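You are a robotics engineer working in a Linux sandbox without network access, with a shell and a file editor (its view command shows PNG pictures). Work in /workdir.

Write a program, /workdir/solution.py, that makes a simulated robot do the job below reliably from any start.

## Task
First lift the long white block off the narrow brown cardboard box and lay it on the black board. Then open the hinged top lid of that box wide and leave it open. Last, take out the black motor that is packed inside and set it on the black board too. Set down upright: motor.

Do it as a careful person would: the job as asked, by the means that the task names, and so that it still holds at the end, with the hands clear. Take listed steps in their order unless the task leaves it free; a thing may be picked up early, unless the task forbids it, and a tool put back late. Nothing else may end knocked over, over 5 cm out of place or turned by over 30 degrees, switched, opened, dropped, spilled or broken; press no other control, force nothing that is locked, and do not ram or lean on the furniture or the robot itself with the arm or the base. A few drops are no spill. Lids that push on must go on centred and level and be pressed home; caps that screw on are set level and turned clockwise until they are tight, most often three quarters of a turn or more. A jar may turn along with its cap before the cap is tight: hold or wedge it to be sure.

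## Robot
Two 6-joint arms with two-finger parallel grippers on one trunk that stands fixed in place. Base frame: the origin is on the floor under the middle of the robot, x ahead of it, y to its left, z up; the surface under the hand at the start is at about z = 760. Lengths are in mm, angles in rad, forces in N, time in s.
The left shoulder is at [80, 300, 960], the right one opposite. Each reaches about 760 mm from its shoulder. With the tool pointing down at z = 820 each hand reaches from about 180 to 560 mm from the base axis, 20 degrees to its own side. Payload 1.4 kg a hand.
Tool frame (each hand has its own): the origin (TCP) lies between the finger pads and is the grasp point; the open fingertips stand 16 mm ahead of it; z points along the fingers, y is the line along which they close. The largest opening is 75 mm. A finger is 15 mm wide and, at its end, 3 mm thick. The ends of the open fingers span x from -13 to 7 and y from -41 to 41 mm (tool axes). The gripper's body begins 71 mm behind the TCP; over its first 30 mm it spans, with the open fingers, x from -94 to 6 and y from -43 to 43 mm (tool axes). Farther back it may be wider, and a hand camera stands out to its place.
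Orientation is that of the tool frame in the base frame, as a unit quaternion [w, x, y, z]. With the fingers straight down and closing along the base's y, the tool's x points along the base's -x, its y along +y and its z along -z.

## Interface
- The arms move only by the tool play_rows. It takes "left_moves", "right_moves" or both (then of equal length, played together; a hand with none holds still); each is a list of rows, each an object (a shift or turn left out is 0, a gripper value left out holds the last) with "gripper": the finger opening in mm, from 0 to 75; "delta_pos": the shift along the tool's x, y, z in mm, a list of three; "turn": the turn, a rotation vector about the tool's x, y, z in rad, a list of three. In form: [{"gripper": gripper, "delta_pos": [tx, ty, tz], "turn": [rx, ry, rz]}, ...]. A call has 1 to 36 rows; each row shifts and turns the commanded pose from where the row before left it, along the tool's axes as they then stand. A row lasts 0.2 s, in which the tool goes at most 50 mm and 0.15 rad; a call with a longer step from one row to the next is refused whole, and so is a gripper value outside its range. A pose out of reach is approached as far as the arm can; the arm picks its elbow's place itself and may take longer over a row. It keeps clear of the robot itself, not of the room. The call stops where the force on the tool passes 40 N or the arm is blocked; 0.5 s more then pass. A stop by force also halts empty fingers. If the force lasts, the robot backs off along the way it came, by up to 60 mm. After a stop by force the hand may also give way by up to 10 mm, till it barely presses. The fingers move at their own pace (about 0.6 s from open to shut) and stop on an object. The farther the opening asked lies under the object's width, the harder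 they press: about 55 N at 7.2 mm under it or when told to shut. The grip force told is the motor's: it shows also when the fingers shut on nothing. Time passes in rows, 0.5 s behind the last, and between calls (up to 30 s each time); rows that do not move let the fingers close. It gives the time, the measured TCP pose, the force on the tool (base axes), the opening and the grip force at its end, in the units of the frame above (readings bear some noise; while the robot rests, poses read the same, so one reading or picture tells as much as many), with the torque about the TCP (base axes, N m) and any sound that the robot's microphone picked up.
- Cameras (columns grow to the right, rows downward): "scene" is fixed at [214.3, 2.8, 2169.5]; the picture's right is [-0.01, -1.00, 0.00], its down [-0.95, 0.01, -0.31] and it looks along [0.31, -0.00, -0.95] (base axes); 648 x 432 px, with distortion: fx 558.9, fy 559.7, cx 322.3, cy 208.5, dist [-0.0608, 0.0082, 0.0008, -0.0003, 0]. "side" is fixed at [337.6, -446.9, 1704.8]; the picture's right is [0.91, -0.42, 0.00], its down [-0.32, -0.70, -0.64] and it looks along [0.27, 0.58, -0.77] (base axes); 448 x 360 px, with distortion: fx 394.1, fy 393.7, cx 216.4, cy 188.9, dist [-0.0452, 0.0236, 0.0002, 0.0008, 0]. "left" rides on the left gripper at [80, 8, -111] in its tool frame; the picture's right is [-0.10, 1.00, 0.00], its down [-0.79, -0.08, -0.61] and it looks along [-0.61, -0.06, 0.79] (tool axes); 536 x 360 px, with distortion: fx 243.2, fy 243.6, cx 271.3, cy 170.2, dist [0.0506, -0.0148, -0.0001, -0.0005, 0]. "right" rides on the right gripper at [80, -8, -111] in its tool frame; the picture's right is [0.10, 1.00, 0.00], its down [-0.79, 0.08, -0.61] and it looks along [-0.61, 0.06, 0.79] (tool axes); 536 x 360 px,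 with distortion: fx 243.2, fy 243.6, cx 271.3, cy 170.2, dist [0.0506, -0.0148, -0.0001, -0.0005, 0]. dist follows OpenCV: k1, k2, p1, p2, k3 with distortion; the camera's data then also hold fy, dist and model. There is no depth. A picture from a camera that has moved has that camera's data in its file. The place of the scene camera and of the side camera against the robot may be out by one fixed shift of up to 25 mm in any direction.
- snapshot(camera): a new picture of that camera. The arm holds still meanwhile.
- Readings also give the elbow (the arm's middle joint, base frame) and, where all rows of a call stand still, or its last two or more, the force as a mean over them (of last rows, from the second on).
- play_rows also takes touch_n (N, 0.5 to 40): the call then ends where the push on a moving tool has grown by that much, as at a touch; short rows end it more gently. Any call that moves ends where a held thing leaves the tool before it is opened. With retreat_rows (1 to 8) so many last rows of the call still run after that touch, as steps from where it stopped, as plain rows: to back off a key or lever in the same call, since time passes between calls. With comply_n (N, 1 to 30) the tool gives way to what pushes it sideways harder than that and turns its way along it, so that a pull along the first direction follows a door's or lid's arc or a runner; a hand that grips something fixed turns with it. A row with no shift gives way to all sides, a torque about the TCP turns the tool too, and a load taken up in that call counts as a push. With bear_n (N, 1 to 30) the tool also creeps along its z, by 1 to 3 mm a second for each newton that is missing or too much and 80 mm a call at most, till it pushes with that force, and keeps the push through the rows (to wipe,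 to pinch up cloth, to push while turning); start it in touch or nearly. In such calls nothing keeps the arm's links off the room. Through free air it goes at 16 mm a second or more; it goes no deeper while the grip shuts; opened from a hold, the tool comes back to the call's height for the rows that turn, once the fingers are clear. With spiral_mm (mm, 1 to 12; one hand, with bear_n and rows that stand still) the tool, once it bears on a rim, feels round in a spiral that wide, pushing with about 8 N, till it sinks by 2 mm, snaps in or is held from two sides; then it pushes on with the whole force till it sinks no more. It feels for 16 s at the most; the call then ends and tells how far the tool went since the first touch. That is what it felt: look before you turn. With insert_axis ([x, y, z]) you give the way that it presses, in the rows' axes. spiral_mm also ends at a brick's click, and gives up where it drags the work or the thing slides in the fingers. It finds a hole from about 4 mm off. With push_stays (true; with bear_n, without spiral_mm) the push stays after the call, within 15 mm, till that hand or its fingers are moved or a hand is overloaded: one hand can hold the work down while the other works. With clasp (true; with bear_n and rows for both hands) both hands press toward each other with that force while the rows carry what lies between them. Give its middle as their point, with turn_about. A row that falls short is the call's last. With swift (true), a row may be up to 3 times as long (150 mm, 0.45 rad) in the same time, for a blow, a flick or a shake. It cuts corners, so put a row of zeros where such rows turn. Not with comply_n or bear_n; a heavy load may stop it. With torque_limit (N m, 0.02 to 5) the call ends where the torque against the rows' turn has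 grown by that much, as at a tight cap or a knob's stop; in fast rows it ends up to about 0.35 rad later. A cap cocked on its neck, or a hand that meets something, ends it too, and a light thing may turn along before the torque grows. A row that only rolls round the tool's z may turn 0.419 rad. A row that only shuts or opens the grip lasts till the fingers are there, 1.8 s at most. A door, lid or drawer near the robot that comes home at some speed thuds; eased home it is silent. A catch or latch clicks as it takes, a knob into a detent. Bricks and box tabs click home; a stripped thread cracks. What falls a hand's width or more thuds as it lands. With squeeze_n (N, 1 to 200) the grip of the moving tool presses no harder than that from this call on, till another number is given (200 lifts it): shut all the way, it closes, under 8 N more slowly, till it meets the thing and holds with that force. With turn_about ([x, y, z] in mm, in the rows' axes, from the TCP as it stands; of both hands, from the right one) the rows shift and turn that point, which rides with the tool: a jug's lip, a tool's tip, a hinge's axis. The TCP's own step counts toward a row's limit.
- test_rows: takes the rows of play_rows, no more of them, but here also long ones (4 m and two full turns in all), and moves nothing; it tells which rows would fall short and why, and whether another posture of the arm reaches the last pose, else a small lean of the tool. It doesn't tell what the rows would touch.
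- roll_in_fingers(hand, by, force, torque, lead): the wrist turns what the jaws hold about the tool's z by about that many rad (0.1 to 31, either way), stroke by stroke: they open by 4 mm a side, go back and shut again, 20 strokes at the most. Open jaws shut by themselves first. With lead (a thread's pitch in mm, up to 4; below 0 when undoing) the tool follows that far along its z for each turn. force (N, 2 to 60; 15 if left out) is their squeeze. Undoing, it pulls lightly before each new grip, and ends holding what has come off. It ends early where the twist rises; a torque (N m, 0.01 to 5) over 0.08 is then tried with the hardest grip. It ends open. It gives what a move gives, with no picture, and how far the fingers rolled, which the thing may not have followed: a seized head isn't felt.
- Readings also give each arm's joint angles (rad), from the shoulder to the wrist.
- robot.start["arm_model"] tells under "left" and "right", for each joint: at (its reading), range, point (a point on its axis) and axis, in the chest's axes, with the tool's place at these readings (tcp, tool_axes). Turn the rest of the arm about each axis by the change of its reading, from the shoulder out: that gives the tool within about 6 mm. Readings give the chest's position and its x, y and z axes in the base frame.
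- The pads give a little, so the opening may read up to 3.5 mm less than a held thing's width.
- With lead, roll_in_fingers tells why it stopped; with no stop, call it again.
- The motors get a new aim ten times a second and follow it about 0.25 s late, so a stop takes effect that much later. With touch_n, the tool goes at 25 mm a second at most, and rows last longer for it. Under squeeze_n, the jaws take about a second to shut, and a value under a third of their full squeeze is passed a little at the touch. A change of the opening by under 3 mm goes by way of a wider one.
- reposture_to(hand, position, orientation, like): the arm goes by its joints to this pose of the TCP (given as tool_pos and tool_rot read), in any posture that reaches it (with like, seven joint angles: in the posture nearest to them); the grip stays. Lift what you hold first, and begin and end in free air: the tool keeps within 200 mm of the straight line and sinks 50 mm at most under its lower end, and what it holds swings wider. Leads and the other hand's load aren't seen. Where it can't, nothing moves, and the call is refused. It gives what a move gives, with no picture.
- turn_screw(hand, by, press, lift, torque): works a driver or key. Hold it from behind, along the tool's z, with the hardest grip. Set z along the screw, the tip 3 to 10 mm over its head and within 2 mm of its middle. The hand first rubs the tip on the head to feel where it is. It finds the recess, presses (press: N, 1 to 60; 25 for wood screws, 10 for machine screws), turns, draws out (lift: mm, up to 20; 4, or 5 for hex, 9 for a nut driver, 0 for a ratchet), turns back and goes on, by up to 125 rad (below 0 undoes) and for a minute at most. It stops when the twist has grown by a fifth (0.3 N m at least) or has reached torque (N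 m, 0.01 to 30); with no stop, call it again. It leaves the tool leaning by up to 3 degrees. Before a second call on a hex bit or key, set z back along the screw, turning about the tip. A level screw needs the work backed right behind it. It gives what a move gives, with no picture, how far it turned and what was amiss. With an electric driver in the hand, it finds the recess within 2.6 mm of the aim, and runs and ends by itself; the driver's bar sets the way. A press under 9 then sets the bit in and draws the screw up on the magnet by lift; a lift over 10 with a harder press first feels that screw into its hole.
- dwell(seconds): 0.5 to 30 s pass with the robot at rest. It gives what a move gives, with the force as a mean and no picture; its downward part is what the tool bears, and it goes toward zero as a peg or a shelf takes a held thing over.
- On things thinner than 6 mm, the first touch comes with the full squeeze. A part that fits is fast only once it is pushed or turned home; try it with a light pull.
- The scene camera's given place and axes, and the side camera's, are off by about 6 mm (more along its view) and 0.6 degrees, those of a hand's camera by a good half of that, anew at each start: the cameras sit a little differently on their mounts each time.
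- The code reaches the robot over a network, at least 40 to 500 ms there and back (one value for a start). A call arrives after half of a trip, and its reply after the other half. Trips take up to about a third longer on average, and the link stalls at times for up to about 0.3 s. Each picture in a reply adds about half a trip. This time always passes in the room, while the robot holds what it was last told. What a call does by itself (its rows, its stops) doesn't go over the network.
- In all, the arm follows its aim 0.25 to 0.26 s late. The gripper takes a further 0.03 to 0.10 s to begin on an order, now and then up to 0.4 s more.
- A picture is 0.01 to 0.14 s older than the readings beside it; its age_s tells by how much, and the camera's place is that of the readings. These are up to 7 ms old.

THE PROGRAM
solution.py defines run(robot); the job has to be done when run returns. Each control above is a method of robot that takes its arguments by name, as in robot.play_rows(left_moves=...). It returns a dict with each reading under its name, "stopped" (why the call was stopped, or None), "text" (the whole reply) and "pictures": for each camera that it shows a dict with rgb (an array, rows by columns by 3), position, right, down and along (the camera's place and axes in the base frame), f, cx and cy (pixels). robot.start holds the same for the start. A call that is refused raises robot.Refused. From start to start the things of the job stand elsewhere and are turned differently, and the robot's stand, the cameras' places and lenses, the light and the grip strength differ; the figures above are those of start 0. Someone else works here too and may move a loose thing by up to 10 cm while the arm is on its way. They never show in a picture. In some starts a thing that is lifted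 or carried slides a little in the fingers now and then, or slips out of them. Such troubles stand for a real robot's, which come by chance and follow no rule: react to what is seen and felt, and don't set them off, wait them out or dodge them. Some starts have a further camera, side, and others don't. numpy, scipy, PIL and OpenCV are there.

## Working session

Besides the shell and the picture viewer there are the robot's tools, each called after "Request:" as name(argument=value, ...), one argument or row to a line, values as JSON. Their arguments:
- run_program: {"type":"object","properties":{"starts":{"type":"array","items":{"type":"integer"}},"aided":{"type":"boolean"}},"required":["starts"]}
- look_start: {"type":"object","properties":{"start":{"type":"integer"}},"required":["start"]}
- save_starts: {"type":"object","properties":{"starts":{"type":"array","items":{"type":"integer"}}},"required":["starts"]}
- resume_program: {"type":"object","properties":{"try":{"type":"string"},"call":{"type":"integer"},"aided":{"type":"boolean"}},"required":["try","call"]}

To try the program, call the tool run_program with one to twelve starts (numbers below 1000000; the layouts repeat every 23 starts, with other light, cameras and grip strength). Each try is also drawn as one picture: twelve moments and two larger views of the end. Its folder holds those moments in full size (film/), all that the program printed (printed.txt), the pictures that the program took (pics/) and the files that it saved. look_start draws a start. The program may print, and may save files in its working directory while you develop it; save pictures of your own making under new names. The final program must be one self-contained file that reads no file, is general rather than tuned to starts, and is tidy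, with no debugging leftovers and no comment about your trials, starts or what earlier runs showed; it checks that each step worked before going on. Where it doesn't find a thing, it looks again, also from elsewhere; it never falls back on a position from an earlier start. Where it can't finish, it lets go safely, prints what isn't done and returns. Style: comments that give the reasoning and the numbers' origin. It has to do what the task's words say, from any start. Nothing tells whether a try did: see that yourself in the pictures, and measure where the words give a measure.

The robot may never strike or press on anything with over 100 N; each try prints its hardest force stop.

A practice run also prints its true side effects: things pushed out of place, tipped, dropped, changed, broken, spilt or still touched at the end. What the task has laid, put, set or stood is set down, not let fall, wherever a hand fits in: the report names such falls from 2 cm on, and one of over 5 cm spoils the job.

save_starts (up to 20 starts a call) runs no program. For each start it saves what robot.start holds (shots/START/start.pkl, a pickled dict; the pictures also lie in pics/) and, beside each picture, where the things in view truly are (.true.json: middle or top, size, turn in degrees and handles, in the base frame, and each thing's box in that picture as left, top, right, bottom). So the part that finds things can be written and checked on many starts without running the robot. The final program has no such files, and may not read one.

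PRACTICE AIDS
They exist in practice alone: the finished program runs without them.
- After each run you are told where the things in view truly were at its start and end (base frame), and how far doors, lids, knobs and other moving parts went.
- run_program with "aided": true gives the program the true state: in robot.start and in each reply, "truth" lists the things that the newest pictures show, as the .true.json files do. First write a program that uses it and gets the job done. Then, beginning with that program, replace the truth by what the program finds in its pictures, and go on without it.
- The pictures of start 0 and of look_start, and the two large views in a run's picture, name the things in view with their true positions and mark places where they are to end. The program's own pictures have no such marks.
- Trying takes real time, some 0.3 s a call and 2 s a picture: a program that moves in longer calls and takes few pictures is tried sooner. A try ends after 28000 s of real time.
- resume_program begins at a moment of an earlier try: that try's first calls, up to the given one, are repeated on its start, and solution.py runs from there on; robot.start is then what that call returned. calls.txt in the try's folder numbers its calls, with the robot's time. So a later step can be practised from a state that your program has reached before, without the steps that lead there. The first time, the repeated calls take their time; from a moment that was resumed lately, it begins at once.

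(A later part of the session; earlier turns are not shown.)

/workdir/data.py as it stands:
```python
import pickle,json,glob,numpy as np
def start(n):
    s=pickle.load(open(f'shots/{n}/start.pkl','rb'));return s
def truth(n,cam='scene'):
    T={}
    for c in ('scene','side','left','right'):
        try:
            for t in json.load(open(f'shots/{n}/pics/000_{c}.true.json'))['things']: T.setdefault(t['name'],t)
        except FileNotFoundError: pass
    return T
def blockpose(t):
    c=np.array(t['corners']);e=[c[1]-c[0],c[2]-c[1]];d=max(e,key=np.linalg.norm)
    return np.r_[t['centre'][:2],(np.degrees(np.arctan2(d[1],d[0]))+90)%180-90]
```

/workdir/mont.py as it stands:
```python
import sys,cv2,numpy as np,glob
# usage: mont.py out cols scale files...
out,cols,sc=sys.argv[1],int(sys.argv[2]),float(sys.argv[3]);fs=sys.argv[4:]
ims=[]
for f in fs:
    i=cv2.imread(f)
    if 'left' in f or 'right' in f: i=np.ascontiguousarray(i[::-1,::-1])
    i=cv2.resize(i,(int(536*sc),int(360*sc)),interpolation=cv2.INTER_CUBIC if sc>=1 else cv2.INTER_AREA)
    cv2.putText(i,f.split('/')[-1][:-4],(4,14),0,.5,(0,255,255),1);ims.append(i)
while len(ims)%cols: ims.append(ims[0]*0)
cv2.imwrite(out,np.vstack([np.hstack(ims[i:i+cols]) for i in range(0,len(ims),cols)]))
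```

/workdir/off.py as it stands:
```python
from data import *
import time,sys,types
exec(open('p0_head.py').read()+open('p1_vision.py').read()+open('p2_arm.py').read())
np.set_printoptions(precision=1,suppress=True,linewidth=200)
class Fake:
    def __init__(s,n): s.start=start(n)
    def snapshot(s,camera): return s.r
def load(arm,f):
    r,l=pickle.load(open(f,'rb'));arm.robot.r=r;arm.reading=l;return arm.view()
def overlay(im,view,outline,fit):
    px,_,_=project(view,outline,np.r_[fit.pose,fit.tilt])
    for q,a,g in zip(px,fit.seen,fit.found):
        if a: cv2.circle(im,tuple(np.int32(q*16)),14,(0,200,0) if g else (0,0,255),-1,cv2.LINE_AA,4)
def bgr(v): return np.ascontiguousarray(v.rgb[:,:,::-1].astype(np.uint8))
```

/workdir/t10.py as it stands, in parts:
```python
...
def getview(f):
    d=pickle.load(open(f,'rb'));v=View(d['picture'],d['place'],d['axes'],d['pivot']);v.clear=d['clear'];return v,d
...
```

```bash
cd /workdir; sed -n 331,730p p3_job.py
```

```text
        """The least awkward grip in reach and clear of the box: (hold, axes, opening), or None.

        Far places are reached only with the fingers leaning forward; beyond 44 degrees the camera
        would come within 40 mm of the fingertips' level. Fingers that close askew turn the light
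        block into line. A roll to the side lets the hand work next to a wall.
        """
        along = pose[3] if thing.size[0] > thing.size[1] else self.box[3]
        on_lid_top = pose[2] > self.box[2] + BOX[2] - 15
        grips = []
        for skew in range(-thing.skew, thing.skew + 1, 15):
            opening = thing.ready / np.cos(np.radians(skew))
            parts = hand_points(opening)
            # The fingers lean, so the middle of their pads is over a point 4 mm ahead of the tips.
            holds = np.array(thing.holds) + turn('z', along + skew - pose[3]) @ [-4, 0, 0]
            for lean, roll in product(range(8, 45, 3), (0, -6, 6, -12, 12, -20, 20, -30, 30)):
                axes = attitude(along + skew, lean, roll)
                for rank, hold in enumerate(holds):
                    gap = 99 if on_lid_top else self.clearance(at(pose, hold), axes, parts)
                    cost = 5 * rank + abs(skew) / 2 + abs(lean - thing.lean) / 3 + abs(roll)
                    if gap > -3:
                        grips.append((cost + 3 * max(10 - gap, 0), hold, axes, opening))
        # Away from the box the thing's place is less sure, so 15 mm of reach to spare are welcome.
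        spare = 0 if on_lid_top else 15 * turn('z', self.bearing(pose[:3]))[:, 0]
        lifts = [(0, 30 * UP + spare), (30, 30 * UP)]
        if self.in_box(pose[:3]):
            # Out of the box the motor must rise 135 mm, and up there the arm reaches less far. So
            # the lift may drift back, at a cost, but not to within 35 mm of the front wall.
            most = max(within(self.box, pose[:3])[0] + BOX[0] / 2 - 35, 0)
            lifts = [(drift / 6, [-drift, 0, BOX[2] + 22]) for drift in np.linspace(0, most, 4)]
        plans = [(cost + extra, lift, *grip) for cost, *grip in grips for extra, lift in lifts]
        for _, lift, hold, axes, opening in sorted(plans, key=lambda plan: plan[0]):
            if all(self.arm.reaches(at(pose, hold) + shift, axes) for shift in (lift, 0)):
                return hold, axes, opening
        return None

    def close_in(self, thing, pose, hold, axes, opening):
        """Bring the tips to the hold, looking again after every move.

        Returns the thing's pose, or None if it is gone or the arm was stopped.
        """
        arm = self.arm
        over = (thing.size[2] - hold[2] + 8) * UP       # the tips then are 8 mm over its top
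        first = at(pose, hold) + over
        first[2] = max(first[2], self.box[2] + BOX[2]) + 35
        self.travel(first, axes, opening)
        for _ in range(7):
            pose = self.follow(thing, pose)
            if pose is None:
                return None
            miss = arm.tip - over - at(pose, hold)
            if np.hypot(*miss[:2]) < 2.5 and abs(miss[2]) < 6:
                break
            # From high up a thing on the table is below the picture, so a long way is halved.
            if not arm.move(at(pose, hold) + over + (miss[2] > 90) * miss[2] / 2 * UP, axes, 12):
                return None
        # The last stretch goes straight down.
        if not arm.move(at(pose, hold) + 9 * UP, axes, 8):
            return None
        arm.creep(pose[2] + hold[2])
        return pose

    def pick(self, thing, pose, hold, axes, opening):
        arm, pose = self.arm, self.close_in(thing, pose, hold, axes, opening)
        if pose is None:
            return False
        arm.grip(0, thing.squeeze)
        # Between flat pads the thing falls into line with them, whatever the skew and the roll.
        hold = -np.hypot(*hold[:2]), 0, max(arm.tip[2] - pose[2], 0)
        self.held = thing._replace(holds=[hold], lean=arm.lean)
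        if thing.outline is MOTOR_SIDE and self.holds():
            self.stand_up()
        return self.holds()

    def draw_out(self, block, pose):
        """Free a block that lies too close to a wall or the board's edge for a finger to pass.

        The shut fingers press on its top and slide it toward the robot, midway between the two.
        False if they can't get at it.
        """
        arm = self.arm
        block = block._replace(holds=[(x, 0, block.size[2] - 6) for x in (-15, -40)], ready=0)
        grip = self.plan_grip(block, pose)
        if grip and self.close_in(block, pose, *grip) is not None:
            tip, axes, parts = arm.tip - 7 * UP, grip[1], hand_points(0)    # about 5 N
            for back in (0, 25, 25, 25):
                places = at(np.r_[tip, self.box[3]], cuboid([-back], range(-20, 21, 2), [0]))
                free = np.minimum(outside(self.box, BOX, places), 50)
                if not self.on_board(pose[:3]):
                    free = np.minimum(free, outside(self.board, BOARD, places))
                rubs = np.array([max(4 - self.clearance(place, axes, parts), 0) for place in places])
                tip = places[np.argmax(free - 10 * rubs - np.linalg.norm(places - tip, axis=1) / 10)]
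                if not arm.move(tip, axes, 6):
                    break
        return grip is not None

    def stand_up(self):
        """Lift the lying motor until it hangs from the end of its shaft, then hold it fast."""
        arm, top = self.arm, self.arm.tip + 70 * UP
        for _ in range(2):
            arm.move(self.drawn_in(top, arm.axes), pace=6)
        self.held = STANDING_MOTOR._replace(holds=[(-4, 0, MOTOR[2] + SHAFT - 8)], lean=arm.lean)
        arm.grip(0)

    def holds(self):
        return self.held.widths[0] < self.arm.opening < self.held.widths[1]

    # ------------------------------------------------------------------------ setting down

    def held_pose(self):
        heading = self.arm.heading
        return np.r_[self.arm.tip - turn('z', heading) @ self.held.holds[0], heading]

    def room(self, thing, places, heading):
        """How much room a thing and the hand that holds it have at these places on the board."""
        # 60 mm take in the fingers, which open beside the block, and the motor's corners.
        size = max(thing.size[0], 60), 60
        cover = places[:, None] + grid(size, 12) @ turn('z', heading).T
        room = -outside(self.board, BOARD, cover).max(1)
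        # What lies there from the start is flat and may be covered if need be; block and motor
        # must stay clear of each other.
        taken = cKDTree(at(self.board, self.taken)[:, :2])
        apart = taken.query(cover[..., :2], distance_upper_bound=60)[0].min(1)
        room = np.minimum(room, apart + LEAST_ROOM + 1)
        others = {'motor': (STANDING_MOTOR, self.kept), **self.placed}
        for name, (other, pose) in others.items():
            if name != thing.name:
                room = np.minimum(room, outside(pose, other.size, cover).min(1))
        # Hand and camera keep to the board's side of the box, so they can come straight down.
        tip, axes = hand_at(thing, np.r_[0, 0, 0, heading])
        away = self.board_side() * turn('z', self.box[3])[:, 1]
        nearest = ((tip + np.vstack(hand_points(thing.ready)) @ axes.T) @ away).min()
        return np.minimum(room, (places - self.box[:3]) @ away + nearest - BOX[1] / 2)

    def choose_spot(self, thing):
        """A pose on the board with room all round, and near the box, to keep the carry short."""
        places = at(self.board, grid(BOARD, 12) + BOARD[2] * UP)
        spots = []
        for swing in (-40, -20, 0, 20):
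            room = self.room(thing, places, self.box[3] + swing)
            score = np.minimum(room, 30) - 0.05 * np.linalg.norm(places - self.box[:3], axis=1)
            spots += [(s - 0.05 * abs(swing), np.r_[place, self.box[3] + swing])
                      for s, place in zip(score[room > LEAST_ROOM], places[room > LEAST_ROOM])]
        farthest = np.inf
        for _, spot in sorted(spots, key=lambda entry: -entry[0]):
            tip, axes = hand_at(thing, spot)
            distance = np.hypot(*(tip - self.arm.shoulder)[:2])
            if distance < farthest:
                if self.arm.reaches(tip + 45 * UP, axes):
                    return spot
                farthest = distance - 5
        raise Unfinished(f'there is no room for the {thing.name} on the board')

    def carry(self, tip, axes, pace=20):
        """Go there with what is held, or as near as the arm reaches. False if it slipped out."""
        if self.arm.move(self.drawn_in(tip, axes), axes, pace):
            return self.holds()
        self.arm.grip(0, self.held.squeeze)
        if self.holds():
            raise Unfinished(f'the arm was stopped while it carried the {self.held.name}')
        return False

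    def lift_clear(self, spot):
        """Lift the thing; from anywhere but beside the box, go on over its rim to the board."""
        tip, axes = self.arm.tip, self.arm.axes
        local = within(self.box, tip)
        beside = local[1] * self.board_side() > BOX[1] / 2
        high = self.box[2] + 25 + (BOARD[2] if beside else BOX[2])
        if self.in_box(tip):
            tip = at(self.box, local * [1, 0, 1])
        # The arm sags by some 25 mm under the motor; the next move makes up for that.
        for _ in range(3):
            if self.held_pose()[2] < high - 8:
                if not self.carry(np.r_[tip[:2], high + self.held.holds[0][2]], axes, 12):
                    return False
        if beside:
            return True
        across = [within(self.box, self.held_pose()[:3])[0], within(self.box, spot[:3])[1], 0]
        return self.carry(*hand_at(self.held, np.r_[at(self.box, across)[:2], high, spot[3]]), 45)

    def put(self):
        """Carry what is held to the board and set it down. False if it slipped out."""
        thing = self.held
        spot = self.choose_spot(thing)
        if not self.lift_clear(spot):
            return False
        for _ in range(6):
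            view = self.arm.view()
            view.hide(at(self.held_pose(), corners(thing.size)), 14)
            self.see_board(view)
            if self.room(thing, spot[None, :3], spot[3])[0] < LEAST_ROOM / 2:
                spot = self.choose_spot(thing)
            miss = self.held_pose()[:3] - spot[:3]
            if np.hypot(*miss[:2]) < 8 and miss[2] < 45:
                break
            if not self.carry(*hand_at(thing, spot + [0, 0, 30, 0])):
                return False
        if not (self.carry(*hand_at(thing, spot + [0, 0, 12, 0]), 8) and self.touch_down(spot[2])):
            return False
        pose = self.held_pose()
        self.placed[thing.name] = thing, np.r_[pose[:2], spot[2], pose[3]]
        self.let_go(max(thing.ready, 30))
        return True

    def touch_down(self, level):
        """Lower until the hand no longer follows. False if the thing slipped out.

        The joints' friction hides a light touch from the force reading. But the arm is soft, about
        0.7 N/mm, so 3 mm steps press gently, and two of them without effect mean that it stands.
        Well above the expected level, where a sticking joint is the likelier cause, it takes four.
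        """
        arm = self.arm
        heights = [arm.tip[2]]
        while self.holds():
            arm.move(arm.tip - 3 * UP)
            heights.append(arm.tip[2])
            steps = 2 if self.held_pose()[2] < level + 7 else 4
            if len(heights) > steps and heights[-1 - steps] - heights[-1] < 0.7 * steps:
                return self.holds()
        return False

    def let_go(self, opening):
        arm = self.arm
        arm.grip(min(opening, WIDE))
        self.held = None
        if arm.tip[2] < OVER_ALL - 35:
            arm.move(self.drawn_in(arm.tip + 35 * UP, arm.axes), pace=12)

    def rests_on_board(self, thing, pose):
        """Whether a thing that was seen is wholly on the board, the motor upright."""
        return ((thing.name == 'block' or thing is STANDING_MOTOR)
                and self.on_board(at(pose, corners(thing.size))))

    def transfer(self, name):
        """Whatever slips out of the fingers is looked for, taken up again and properly set down."""
        for _ in range(10):
            found = name in self.placed and self.look_round(name, [self.placed.pop(name)[1][:3]])
            if found and self.rests_on_board(*found):
                break
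            found = found or self.look_at_box(name) or self.look_round(name)
            if not found:
                raise Unfinished(f'the {name} was not found')
            grip = self.plan_grip(*found)
            if grip:
                if not (self.pick(*found, *grip) and self.put()):
                    self.let_go(max(self.arm.opening, found[0].ready))
            elif self.rests_on_board(*found):
                print(f'The {name} came to rest on the board, where the hand cannot take it again.')
                break
            elif name == 'motor' or not self.draw_out(*found):
                raise Unfinished(f'the {name} lies where the hand cannot take it')
        else:
            raise Unfinished(f'the {name} could not be set on the board')
        self.placed[name] = found

    # ------------------------------------------------------------------------ the lid

    def gape(self, view):
        """How far the lid is open, up to AJAR: the dark mouth ends at the flap's lower edge.

        Under 5 degrees the flap is still behind the front wall and the lid counts as shut.
        """
        for angle in range(7, AJAR):
            points = [on_lid(angle, LID_LENGTH, side, FLAP) for side in (-24, -12, 0, 12, 24)]
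            if sample(view.rgb[..., 1], view.pixel(at(self.box, points))).min() > 115:
                return angle if angle > 7 else 0
        return AJAR

    def lid_angle(self):
        """A lid that leans back is told by its two sides, whose spacing depends on the angle."""
        view = self.view_of_box()
        image, shares = card(view.rgb)[1], {}
        for angle in range(100, 155, 5):
            sides = Outline(card, [Edge(on_lid(angle, 40, s * BOX[1] / 2),
                                        on_lid(angle, LID_LENGTH, s * BOX[1] / 2), (0, s, 0), 30)
                                   for s in (1, -1)])
            pixels, normals, _ = project(view, sides, np.r_[self.box, 0, 0])
            gaps, contrast = find_edges(image, pixels, normals, sides.slit, 4)
            seen = view.shows(pixels).reshape(2, -1).all(0)
            clear = (contrast > 9).reshape(2, -1).all(0)
            agree = np.exp(-gaps.reshape(2, -1).sum(0) ** 2 / 2) * clear
            shares[angle] = agree[seen].sum() / max(seen.sum(), 8)
        best = max(shares, key=shares.get)
        gape = self.gape(view)
        return best if shares[best] > 0.4 and gape > 12 else gape

    def pinch_lid(self, depth):
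        """Take the lid by its two side edges, with the tips depth mm under its top."""
        arm = self.arm
        top = on_lid(self.lid, PINCH) + CARD / 2 * UP
        arm.move(at(self.box, top + 26 * UP), attitude(self.box[3], 22))
        self.see_box(arm.view())
        for _ in range(3):
            # The open fingers pass the box by only 2 mm a side, so they are centred above it.
            for _ in range(6):
                arm.move(at(self.box, top + 6 * UP), attitude(self.box[3], 22), 6)
                if not self.see_box(arm.view()):
                    return False
                miss = within(self.box, arm.tip) - top
                if abs(miss[0]) < 5 and abs(miss[1]) < 1.2 and miss[2] > 1:
                    break
            arm.creep(self.box[2] + top[2] - depth)
            self.see_box(arm.view())
            if -2 < within(self.box, arm.tip)[2] - top[2] + depth < 1:
                break
        # So light a grip carries the lid, but slides over the walls rather than lift the box.
        arm.grip(0, 2.5)
        return abs(arm.opening - BOX[1]) < 5

    def raise_lid(self, depth):
        """The lid has no lip, so it is pinched and swung up until fingers fit under it.

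        Returns by how much the next pinch should go deeper, should this one have failed.
        """
        arm, deeper = self.arm, 1
        # Where the flap lies in shade, gape reads the lid's top instead, up to 7 degrees too high.
        # So once the lid is ajar the tips go well under it, though not down to the walls.
        dip = min(2.5 * self.lid, 25)
        if self.pinch_lid(depth + dip):
            axes, first = attitude(self.box[3], 22), self.lid
            for angle in (first + 12, max(first + 15, AJAR)):
                arm.move(at(self.box, on_lid(angle, PINCH) - dip * UP), axes, 8)
                if arm.opening < BOX[1] - 5:
                    break
                if not self.gape(arm.view()):
                    # The fingers have the walls too and are lifting the box: put it back.
                    arm.move(at(self.box, on_lid(first, PINCH) - dip * UP), axes, 5)
                    deeper = -0.7
                    break
        arm.grip(WIDE)
        arm.move(arm.tip + turn('z', self.box[3]) @ [-45, 0, 30], pace=15)
        return deeper

    def push_lid(self):
        """Swing the lid over from below with the shut fingers, held nearly level.

        The hand is rolled a quarter turn. That puts the fingers' slim side under the lid's flap
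        and takes the camera, which would hang below them, away from the rim.
        """
        arm, box, mouth = self.arm, self.box, np.array([-BOX[0] / 2, 0, BOX[2]])
        # So near the shoulder and so low, the wrist doesn't bend up much further.
        axes = attitude(box[3], 65) @ turn('z', -90)
        arm.grip(0)
        for height in (90, 45):
            arm.move(at(box, mouth + [-45, 0, height]), axes)
        # Turning the hand so far changes the readings' error by up to 20 mm and 5 degrees. What
        # counts is where the mouth now seems to be. From the side the board hides the box's foot.
        fit = locate(self.below_lid(arm.view()), OPEN_BOX, box, (35, 35, 35, 8, 7), True)
        if fit.share() > 0.5:
            box = box + np.r_[at(fit.pose, mouth) - at(box, mouth), 0]
        arm.move(at(box, mouth + [-25, 0, 28]), axes, 15)
        # The tips keep 45 mm from the lid's end, or more where that is needed to stay in reach.
        # They end 10 degrees short of its stop, where a push would shift the box instead.
        for angle in (12, 30, 45, 60, 75, 90, 105, 120, 130, 140):
            radius = np.interp(angle, (90, 140), (LID_LENGTH - 45, 125))
            axes = attitude(box[3], np.interp(angle, (12, 75), (65, 80))) @ turn('z', -90)
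            while radius > 95 and not arm.reaches(at(box, on_lid(angle, radius)), axes):
                radius -= 5
            if not arm.move(self.drawn_in(at(box, on_lid(angle, radius)), axes), axes, 15):
                break
        # The first of these moves also takes off whatever strain the push has left in the arm.
        arm.move(arm.tip + turn('z', box[3]) @ [-50, 0, 40])
        arm.move(at(box, [-60, 0, BOX[2] + 140]), attitude(box[3], 45), 40, WIDE)

    def open_lid(self):
        depth = CARD + 0.3
        for _ in range(8):
            self.lid = self.lid_angle()
            if self.lid >= LID_WIDE:
                return
            if self.lid < AJAR - 5:
                depth = np.clip(depth + self.raise_lid(depth), 1, 4.5)
            else:
                self.push_lid()
            self.lid = AJAR     # until it is seen: the box's fit for this holds at any angle
        raise Unfinished('the lid could not be opened wide')


def run(robot):
    job = Job(robot)
    steps = [('the block on the board', lambda: job.transfer('block')),
             ('the lid wide open', job.open_lid),
             ('the motor upright on the board', lambda: job.transfer('motor'))]
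    done = set()
    try:
        job.survey()
        # Each step first looks whether it is done. Coming round again to the first two shows
        # whether they still hold at the end.
        for name, step in steps + steps[:2]:
            done.discard(name)
            step()
            done.add(name)
    except (Unfinished, robot.Refused) as reason:
        print(f'Not done: {", ".join(name for name, _ in steps if name not in done)} ({reason}).')
    try:
        job.withdraw()
    except (Unfinished, robot.Refused) as reason:
        print(f'The hand could not be taken away ({reason}).')
```

```bash
cd /workdir; python3 mont.py v/a.png 2 1.0 runs/035_start90/ov003_left.jpg runs/035_start90/ov004_left.jpg runs/035_start90/ov009_left.jpg runs/035_start90/ov010_left.jpg; cat t10.py dbg.py
```

```text
from off import *
def getview(f):
    d=pickle.load(open(f,'rb'));v=View(d['picture'],d['place'],d['axes'],d['pivot']);v.clear=d['clear'];return v,d
if __name__=='__main__':
  for n in (3,4,5,8):
    v,d=getview(f'runs/012_start0/view{n:03d}.pkl');b=locate(v,SHUT_BOX,d['box'],(5,5,4,1.5,1.2));v.straighten(-np.r_[b.tilt,0])
    for sz in (2,.1):
        f=locate(v,BLOCK_SIDES,b.pose+[0,0,115,0],(110,60,sz,90,.3),True);print(within(b.pose,f.pose[:3]),f.pose[3],f.share(),f.seen.sum())


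# ===== development only =====
import pickle,sys,traceback
np.set_printoptions(precision=1,suppress=True,linewidth=220)
_log=open('log.txt','w');_n=[0];_cur={}
def L(*a): print(*a,file=_log,flush=True)
def _tr(r):
    out=[]
    for t in r.get('truth',[]):
        n=t['name']
        if n=='cardboard box lid': out.append(f"lid {t['now']}")
        if n=='cardboard box': out.append(f"box {t['centre']} {t['yaw']} {t['tilt']}")
        if n=='black board': out.append(f"board {t['centre'][:2]} {t['yaw']}")
        if 'motor' in n: out.append(f"motor {t['centre']} {t.get('yaw')} {t.get('tilt')}")
        if n=='white block': out.append(f"block {t['centre']} top {t.get('top_z')}")
    return ' | '.join(out).replace('.0','').replace(', ',',')
_play=Arm.play
def play(s,rows,**o):
    r=_play(s,rows,**o);a=s.axes
    L('   t%.0f'%s.reading['time'],sys._getframe(1).f_code.co_name.replace('<genexpr>','mv'),len(rows),'tip',s.tip,'aim',_cur.get('aim'),'lean %.0f'%np.degrees(np.arccos(-a[2,2])),'bend %.0f'%np.degrees(s.reading['left_joint angles'][3]-.244),'F',np.round(s.reading['left_ft_force']).astype(int),'op',s.opening,s.reading['stopped'] or '',s.reading['text'][s.reading['text'].find('sound'):][:80] if 'sound' in s.reading['text'] else '')
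    _cur['aim']=None
    return r
Arm.play=play
_move=Arm.move
def move(s,tip,*a,**k): _cur['aim']=tip;return _move(s,tip,*a,**k)
Arm.move=move
_view=Arm.view
def view(s):
    rob=s.robot;got={}
    class P:
        def snapshot(_,**k): got['r']=rob.snapshot(**k);return got['r']
    s.robot=P();v=_view(s);s.robot=rob;_n[0]+=1;v.n=_n[0]
    pickle.dump(dict(picture=got['r']['pictures']['left'],place=v.place,axes=v.axes,pivot=v.pivot,clear=v.clear,truth=got['r'].get('truth'),tip=s.tip,tool=s.axes,box=_cur['job'].box,board=_cur['job'].board),open('view%03d.pkl'%v.n,'wb'))
    L('  view',v.n,_tr(got['r']));return v
Arm.view=view
_locate=locate
def locate(view,outline,pose,spread,wide=False):
    f=_locate(view,outline,pose,spread,wide);name=[k for k,v in globals().items() if v is outline]
    L('     fit',name[:1],'W' if wide else '',f.pose,f.tilt,'%.2f'%f.share(),f.seen.sum())
    if not hasattr(view,'n'): _n[0]+=1;view.n=_n[0]
    if not hasattr(view,'im'): view.im=np.ascontiguousarray(np.abs(view.rgb[:,:,::-1]).astype(np.uint8))
    for q,a,g in zip(project(view,outline,np.r_[f.pose,f.tilt])[0],f.seen,f.found):
        if a: cv2.circle(view.im,tuple(np.int32(q*16)),14,(0,200,0) if g else (0,0,255),-1,cv2.LINE_AA,4)
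    cv2.imwrite('ov%03d%s.jpg'%(view.n,'_left' if view.im.shape[1]==536 else ''),view.im)
    return f
def _wrap(name):
    fn=getattr(Job,name)
    def w(s,*a,**k):
        _cur['job']=s
        L('>',name,*[x.name if isinstance(x,Thing) else x for x in a if isinstance(x,(Thing,int,float,str))])
        try: r=fn(s,*a,**k)
        except Exception as e:
            L('< EXC',name,repr(e));raise
        if name=='plan_grip' and r: ax=r[1];L('< plan_grip',r[0],'head %.0f lean %.0f roll %.0f'%tuple(np.degrees([np.arctan2(-ax[0,1],ax[1,1]),np.arctan2(-ax[2,0],-ax[2,2]),np.arcsin(ax[2,1])])),r[2])
        elif isinstance(r,tuple): L('<',name,r[1],r[0].size,r[0].ready)
        elif not isinstance(r,View): L('<',name,r)
        return r
    setattr(Job,name,w)
for _m in 'survey calibrate align_with_box look_at_box look_round plan_grip pick put choose_spot touch_down rests_on_board gape lid_angle pinch_lid raise_lid push_lid open_lid transfer withdraw stand_up draw_out'.split():
    if hasattr(Job,_m): _wrap(_m)
_grip=Arm.grip
def grip(s,opening,squeeze=200):
    j=_cur.get('job')
    if squeeze<5: L('PINCH at',within(j.box,s.tip)-[0,0,115])
    _grip(s,opening,squeeze)
Arm.grip=grip
```

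View /workdir/v/a.png

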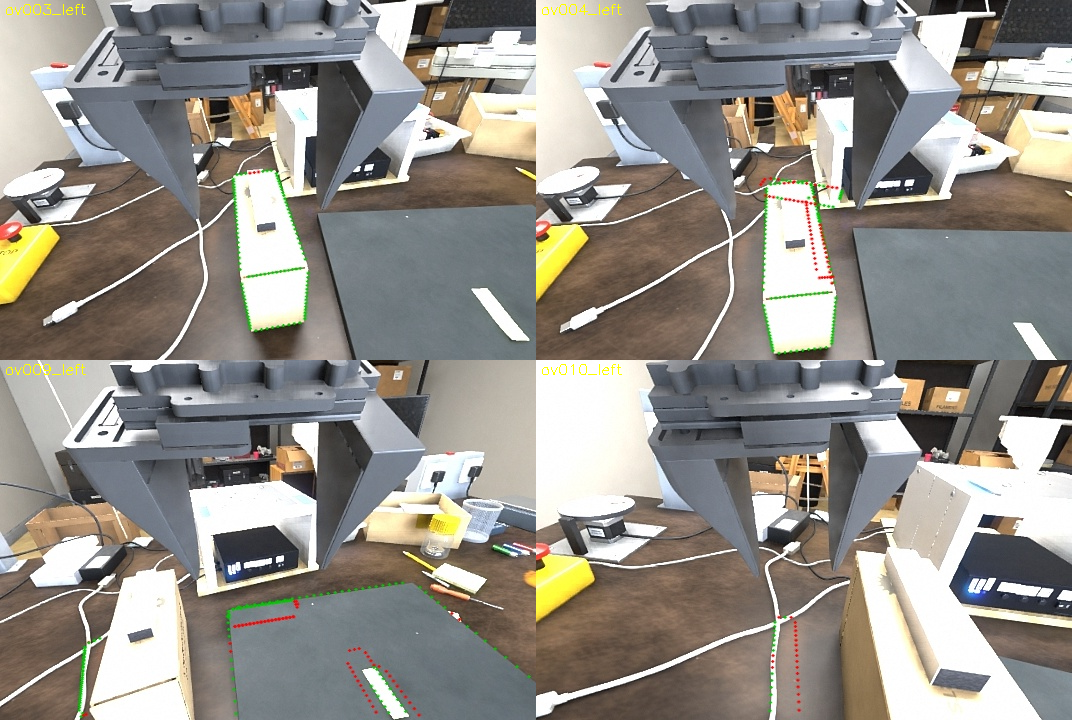

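```bash
cd /workdir; cat off.py; cat > t31.py <<'E'
from t10 import *
ims=[]
for n in (3,4,10):
    v,d=getview(f'runs/035_start90/view{n:03d}.pkl')
    x0,y0=(190,150) if n<10 else (300,160)
    c=v.rgb[y0:y0+190,x0:x0+170]
    ims.append(cv2.resize(c,None,fx=3,fy=3,interpolation=cv2.INTER_NEAREST))
    if n==4:
        for y in (205,220,235,243,255): print(y,v.rgb[y,236:290:3].astype(int).tolist())
cv2.imwrite('v/a.png',np.hstack(ims)[:,:,::-1])
E
python3 t31.py; ls runs | wc -l; ls runs/035_start90/pics | head; cat runs/035_start90/pics/*left.json | head -40
```

```text
from data import *
import time,sys,types
exec(open('p0_head.py').read()+open('p1_vision.py').read()+open('p2_arm.py').read())
np.set_printoptions(precision=1,suppress=True,linewidth=200)
class Fake:
    def __init__(s,n): s.start=start(n)
    def snapshot(s,camera): return s.r
def load(arm,f):
    r,l=pickle.load(open(f,'rb'));arm.robot.r=r;arm.reading=l;return arm.view()
def overlay(im,view,outline,fit):
    px,_,_=project(view,outline,np.r_[fit.pose,fit.tilt])
    for q,a,g in zip(px,fit.seen,fit.found):
        if a: cv2.circle(im,tuple(np.int32(q*16)),14,(0,200,0) if g else (0,0,255),-1,cv2.LINE_AA,4)
def bgr(v): return np.ascontiguousarray(v.rgb[:,:,::-1].astype(np.uint8))
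205 [[255, 255, 255], [203, 197, 190], [215, 204, 191], [215, 204, 191], [217, 205, 189], [222, 210, 192], [200, 190, 171], [254, 253, 234], [164, 162, 153], [255, 255, 255], [103, 97, 91], [76, 70, 67], [112, 104, 99], [98, 85, 76], [103, 88, 79], [107, 92, 82], [109, 94, 84], [99, 85, 75]]
220 [[255, 255, 254], [215, 206, 196], [216, 205, 192], [215, 205, 192], [217, 207, 194], [213, 202, 189], [214, 201, 183], [214, 193, 148], [226, 203, 145], [254, 228, 162], [255, 237, 168], [182, 153, 98], [216, 159, 89], [191, 130, 68], [216, 162, 114], [160, 128, 87], [157, 129, 86], [175, 146, 99]]
235 [[242, 255, 254], [254, 255, 255], [255, 255, 253], [221, 211, 202], [220, 209, 198], [216, 204, 192], [220, 206, 186], [241, 209, 152], [224, 191, 133], [223, 188, 134], [179, 134, 86], [183, 133, 81], [193, 133, 70], [202, 142, 79], [182, 124, 59], [223, 162, 95], [166, 134, 101], [162, 123, 73]]
243 [[254, 254, 254], [255, 255, 255], [255, 255, 254], [255, 255, 255], [204, 198, 192], [217, 209, 199], [225, 212, 199], [129, 101, 64], [215, 191, 147], [68, 54, 33], [193, 145, 94], [195, 147, 93], [194, 145, 93], [182, 123, 64], [255, 192, 106], [222, 147, 71], [245, 174, 97], [183, 137, 88]]
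255 [[254, 254, 254], [255, 255, 255], [255, 255, 255], [255, 255, 255], [252, 253, 252], [254, 254, 255], [227, 219, 212], [129, 111, 95], [59, 51, 47], [70, 59, 47], [232, 190, 145], [239, 203, 164], [219, 169, 113], [210, 164, 114], [159, 117, 70], [186, 126, 70], [174, 134, 91], [226, 165, 105]]
160
000_left.json
000_left.png
000_right.json
000_right.png
000_scene.json
000_scene.png
000_side.json
000_side.png
002_scene.json
002_scene.png
{"position": [316.8, 307.2, 996.6], "right": [0.1086, 0.9941, -0.0019], "down": [0.7827, -0.0843, 0.6167], "along": [0.6129, -0.0685, -0.7872], "f": 243.2, "cx": 271.3, "cy": 170.2, "fy": 243.6, "dist": [0.0506, -0.0148, -0.0001, -0.0005, 0], "model": "radial", "age_s": 0.041}{"position": [317.2, 458.0, 1017.4], "right": [-0.4935, 0.8645, 0.0956], "down": [-0.4823, -0.3635, 0.797], "along": [0.7238, 0.3472, 0.5963], "f": 243.2, "cx": 271.3, "cy": 170.2, "fy": 243.6, "dist": [0.0506, -0.0148, -0.0001, -0.0005, 0], "model": "radial", "age_s": 0.042}{"position": [317.2, 457.7, 1017.5], "right": [-0.4947, 0.8641, 0.093], "down": [-0.483, -0.3623, 0.7971], "along": [0.7225, 0.3494, 0.5966], "f": 243.2, "cx": 271.3, "cy": 170.2, "fy": 243.6, "dist": [0.0506, -0.0148, -0.0001, -0.0005, 0], "model": "radial", "age_s": 0.044}{"position": [347.8, 176.0, 1097.2], "right": [0.1029, 0.9945, 0.0227], "down": [0.5828, -0.0788, 0.8088], "along": [0.8062, -0.0699, -0.5877], "f": 243.2, "cx": 271.3, "cy": 170.2, "fy": 243.6, "dist": [0.0506, -0.0148, -0.0001, -0.0005, 0], "model": "radial", "age_s": 0.041}{"position": [364.9, 162.4, 1097.8], "right": [0.0553, 0.9984, -0.0093], "down": [0.5723, -0.024, 0.8198], "along": [0.8182, -0.0507, -0.5726], "f": 243.2, "cx": 271.3, "cy": 170.2, "fy": 243.6, "dist": [0.0506, -0.0148, -0.0001, -0.0005, 0], "model":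 "radial", "age_s": 0.019}{"position": [362.7, 74.7, 1020.4], "right": [0.2858, 0.9579, -0.0245], "down": [0.4579, -0.1141, 0.8816], "along": [0.8418, -0.2632, -0.4713], "f": 243.2, "cx": 271.3, "cy": 170.2, "fy": 243.6, "dist": [0.0506, -0.0148, -0.0001, -0.0005, 0], "model": "radial", "age_s": 0.04}{"position": [333.4, -46.8, 971.3], "right": [0.3965, 0.9178, 0.0189], "down": [0.3208, -0.1578, 0.9339], "along": [0.8602, -0.3643, -0.357], "f": 243.2, "cx": 271.3, "cy": 170.2, "fy": 243.6, "dist": [0.0506, -0.0148, -0.0001, -0.0005, 0], "model": "radial", "age_s": 0.028}{"position": [241.3, 188.3, 1044.9], "right": [0.2316, 0.9727, -0.016], "down": [0.5731, -0.1231, 0.8102], "along": [0.7861, -0.1968, -0.5859], "f": 243.2, "cx": 271.3, "cy": 170.2, "fy": 243.6, "dist": [0.0506, -0.0148, -0.0001, -0.0005, 0], "model": "radial", "age_s": 0.016}{"position": [397.7, 293.1, 1041.9], "right": [0.0536, 0.9985, -0.0149], "down": [0.5956, -0.02, 0.8031], "along": [0.8015, -0.052, -0.5957], "f": 243.2, "cx": 271.3, "cy": 170.2, "fy": 243.6, "dist": [0.0506, -0.0148, -0.0001, -0.0005, 0], "model": "radial", "age_s": 0.039}{"position": [334.2, 88.3, 1090.8], "right": [0.2972, 0.9544, -0.0257], "down": [0.4576, -0.1188, 0.8812], "along": [0.8381, -0.2736, -0.472], "f": 243.2, "cx": 271.3, "cy": 170.2, "fy": 243.6, "dist": [0.0506, -0.0148, -0.0001, -0.0005, 0], "model": "radial", "age_s": 0.024}{"position": [473.7, 240.0, 995.1], "right": [-0.1362, 0.9848, -0.1083], "down": [0.462, 0.1599, 0.8723], "along": [0.8763, 0.0687, -0.4767], "f": 243.2, "cx": 271.3, "cy": 170.2, "fy": 243.6, "dist": [0.0506, -0.0148, -0.0001, -0.0005, 0], "model": "radial", "age_s": 0.024}{"position": [501.8, 238.3, 935.9], "right": [-0.1317, 0.9843, -0.1176], "down": [0.4531, 0.1653, 0.876], "along": [0.8817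, 0.062, -0.4677], "f": 243.2, "cx": 271.3, "cy": 170.2, "fy": 243.6, "dist": [0.0506, -0.0148, -0.0001, -0.0005, 0], "model": "radial", "age_s": 0.042}{"position": [363.1, 163.7, 1095.7], "right": [0.0503, 0.9986, -0.0191], "down": [0.589, -0.0142, 0.808], "along": [0.8065, -0.0518, -0.5889], "f": 243.2, "cx": 271.3, "cy": 170.2, "fy": 243.6, "dist": [0.0506, -0.0148, -0.0001, -0.0005, 0], "model": "radial", "age_s": 0.044}{"position": [365.1, 78.8, 1028.7], "right": [0.2796, 0.96, -0.0137], "down": [0.4248, -0.1108, 0.8985], "along": [0.861, -0.257, -0.4388], "f": 243.2, "cx": 271.3, "cy": 170.2, "fy": 243.6, "dist": [0.0506, -0.0148, -0.0001, -0.0005, 0], "model": "radial", "age_s": 0.038}{"position": [333.8, -48.7, 980.5], "right": [0.397, 0.9178, 0.0072], "down": [0.3045, -0.1391, 0.9422], "along": [0.8658, -0.3719, -0.3347], "f": 243.2, "cx": 271.3, "cy": 170.2, "fy": 243.6, "dist": [0.0506, -0.0148, -0.0001, -0.0005, 0], "model": "radial", "age_s": 0.017}{"position": [245.1, 188.0, 1039.0], "right": [0.225, 0.9743, 0.0024], "down": [0.593, -0.1389, 0.7932], "along": [0.7732, -0.1771, -0.6089], "f": 243.2, "cx": 271.3, "cy": 170.2, "fy": 243.6, "dist": [0.0506, -0.0148, -0.0001, -0.0005, 0], "model": "radial", "age_s": 0.019}{"position": [396.5, 294.4, 1043.7], "right": [0.0521, 0.9987, -0.0073], "down": [0.5927, -0.0249, 0.805], "along": [0.8038, -0.0463, -0.5932], "f": 243.2, "cx": 271.3, "cy": 170.2, "fy": 243.6, "dist": [0.0506, -0.0148, -0.0001, -0.0005, 0], "model": "radial", "age_s": 0.037}{"position": [333.5, 90.2, 1090.9], "right": [0.2946, 0.9553, -0.0225], "down": [0.4509, -0.1182, 0.8847], "along": [0.8425, -0.2708, -0.4656], "f": 243.2, "cx": 271.3, "cy": 170.2, "fy": 243.6, "dist": [0.0506, -0.0148, -0.0001, -0.0005, 0], "model": "radial", "age_s": 0.039}{"position":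 [487.0, 238.4, 975.6], "right": [-0.1222, 0.9713, -0.2041], "down": [0.2898, 0.2316, 0.9286], "along": [0.9493, 0.0543, -0.3097], "f": 243.2, "cx": 271.3, "cy": 170.2, "fy": 243.6, "dist": [0.0506, -0.0148, -0.0001, -0.0005, 0], "model": "radial", "age_s": 0.018}{"position": [485.5, 238.3, 916.2], "right": [-0.1206, 0.9708, -0.2076], "down": [0.2852, 0.2341, 0.9294], "along": [0.9509, 0.0529, -0.3052], "f": 243.2, "cx": 271.3, "cy": 170.2, "fy": 243.6, "dist": [0.0506, -0.0148, -0.0001, -0.0005, 0], "model": "radial", "age_s": 0.016}{"position": [365.6, 163.6, 1099.5], "right": [0.0536, 0.9984, -0.0207], "down": [0.5786, -0.0142, 0.8154], "along": [0.8138, -0.0557, -0.5784], "f": 243.2, "cx": 271.3, "cy": 170.2, "fy": 243.6, "dist": [0.0506, -0.0148, -0.0001, -0.0005, 0], "model": "radial", "age_s": 0.032}{"position": [363.4, 79.4, 1028.4], "right": [0.2818, 0.9594, -0.0145], "down": [0.433, -0.1137, 0.8941], "along": [0.8562, -0.2582, -0.4475], "f": 243.2, "cx": 271.3, "cy": 170.2, "fy": 243.6, "dist": [0.0506, -0.0148, -0.0001, -0.0005, 0], "model": "radial", "age_s": 0.023}{"position": [333.6, -46.6, 979.0], "right": [0.4003, 0.9163, 0.0102], "down": [0.3062, -0.1442, 0.941], "along": [0.8638, -0.3737, -0.3382], "f": 243.2, "cx": 271.3, "cy": 170.2, "fy": 243.6, "dist": [0.0506, -0.0148, -0.0001, -0.0005, 0], "model": "radial", "age_s": 0.034}{"position": [244.9, 189.6, 1039.7], "right": [0.2289, 0.9735, 0.0034], "down": [0.5867, -0.1408, 0.7975], "along": [0.7768, -0.1805, -0.6034], "f": 243.2, "cx": 271.3, "cy": 170.2, "fy": 243.6, "dist": [0.0506, -0.0148, -0.0001, -0.0005, 0], "model": "radial", "age_s": 0.03}{"position": [398.0, 293.5, 1042.8], "right": [0.0485, 0.9988, -0.0107], "down": [0.5939, -0.0201, 0.8043], "along": [0.8031, -0.0454, -0.5942], "f": 243.2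, "cx": 271.3, "cy": 170.2, "fy": 243.6, "dist": [0.0506, -0.0148, -0.0001, -0.0005, 0], "model": "radial", "age_s": 0.043}{"position": [335.8, 89.5, 1093.5], "right": [0.301, 0.9533, -0.0232], "down": [0.4532, -0.1216, 0.8832], "along": [0.8391, -0.2763, -0.4686], "f": 243.2, "cx": 271.3, "cy": 170.2, "fy": 243.6, "dist": [0.0506, -0.0148, -0.0001, -0.0005, 0], "model": "radial", "age_s": 0.018}{"position": [294.7, -32.1, 1049.7], "right": [0.3915, 0.9202, 0.0025], "down": [0.3092, -0.1341, 0.9415], "along": [0.8667, -0.3679, -0.337], "f": 243.2, "cx": 271.3, "cy": 170.2, "fy": 243.6, "dist": [0.0506, -0.0148, -0.0001, -0.0005, 0], "model": "radial", "age_s": 0.023}{"position": [226.2, 193.2, 1115.4], "right": [0.2271, 0.9738, -0.0044], "down": [0.5781, -0.1311, 0.8053], "along": [0.7836, -0.1855, -0.5929], "f": 243.2, "cx": 271.3, "cy": 170.2, "fy": 243.6, "dist": [0.0506, -0.0148, -0.0001, -0.0005, 0], "model": "radial", "age_s": 0.016}{"position": [323.2, 295.1, 1088.9], "right": [0.0506, 0.9987, -0.0059], "down": [0.4747, -0.0188, 0.88], "along": [0.8787, -0.0473, -0.475], "f": 243.2, "cx": 271.3, "cy": 170.2, "fy": 243.6, "dist": [0.0506, -0.0148, -0.0001, -0.0005, 0], "model": "radial", "age_s": 0.02}[ WARN:0@0.596] global loadsave.cpp:1063 imwrite_ Unsupported depth image for selected encoder is fallbacked to CV_8U.
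```

View /workdir/v/a.png

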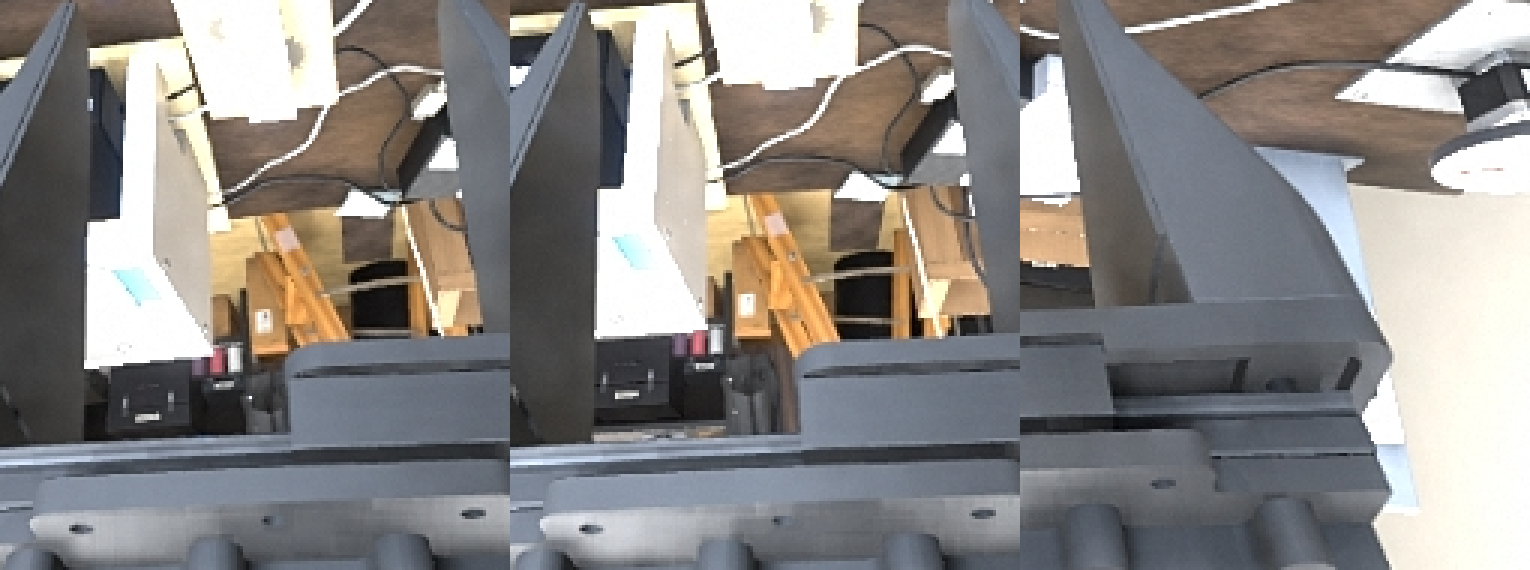

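```bash
cd /workdir; cat > t31.py <<'E'
from t10 import *
ims=[]
for n in (3,4,10):
    v,d=getview(f'runs/035_start90/view{n:03d}.pkl')
    x0,y0=(190,160) if n<10 else (300,165)
    im=v.rgb[::-1,::-1]
    c=im[y0:y0+190,x0:x0+170]
    ims.append(cv2.resize(c,None,fx=3,fy=3,interpolation=cv2.INTER_NEAREST))
    if n==4:
        for y in (205,220,235,243,255): print(y,' '.join('%d,%d,%d'%tuple(p) for p in im[y,236:290:4]))
    print(np.percentile(v.rgb.mean(2),[10,50,90]), (v.rgb.min(2)>250).mean())
cv2.imwrite('v/a.png',np.uint8(np.hstack(ims)[:,:,::-1]))
E
python3 t31.py
```

```text
[ 71.3 120.7 251.7] 0.09420605306799337
205 255,255,254 243,235,213 203,194,182 254,255,254 255,255,255 255,255,255 255,255,255 254,254,253 255,255,255 254,255,255 255,255,255 158,147,136 255,255,237 254,254,240
220 255,255,255 255,255,255 252,252,243 255,255,254 254,253,253 254,255,255 255,255,255 255,255,255 254,255,253 255,255,255 255,255,255 254,254,253 125,111,97 145,126,116
235 255,255,255 255,255,255 255,255,242 255,255,247 255,255,255 254,254,254 255,255,255 254,255,254 254,254,254 255,255,255 255,255,255 255,255,255 255,255,255 136,121,111
243 255,255,255 255,255,255 253,253,249 255,255,255 114,117,131 102,106,119 103,107,120 104,108,121 101,104,114 254,253,253 254,255,254 255,255,255 253,253,253 255,255,255
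255 254,255,255 254,255,254 255,255,255 253,254,253 255,255,254 255,254,247 254,255,254 255,255,255 255,254,254 255,255,255 255,255,255 255,254,255 255,255,255 254,254,253
[ 73.3 127.7 253.7] 0.11239116915422885
[ 68.3 123.7 255. ] 0.20601679104477613
```

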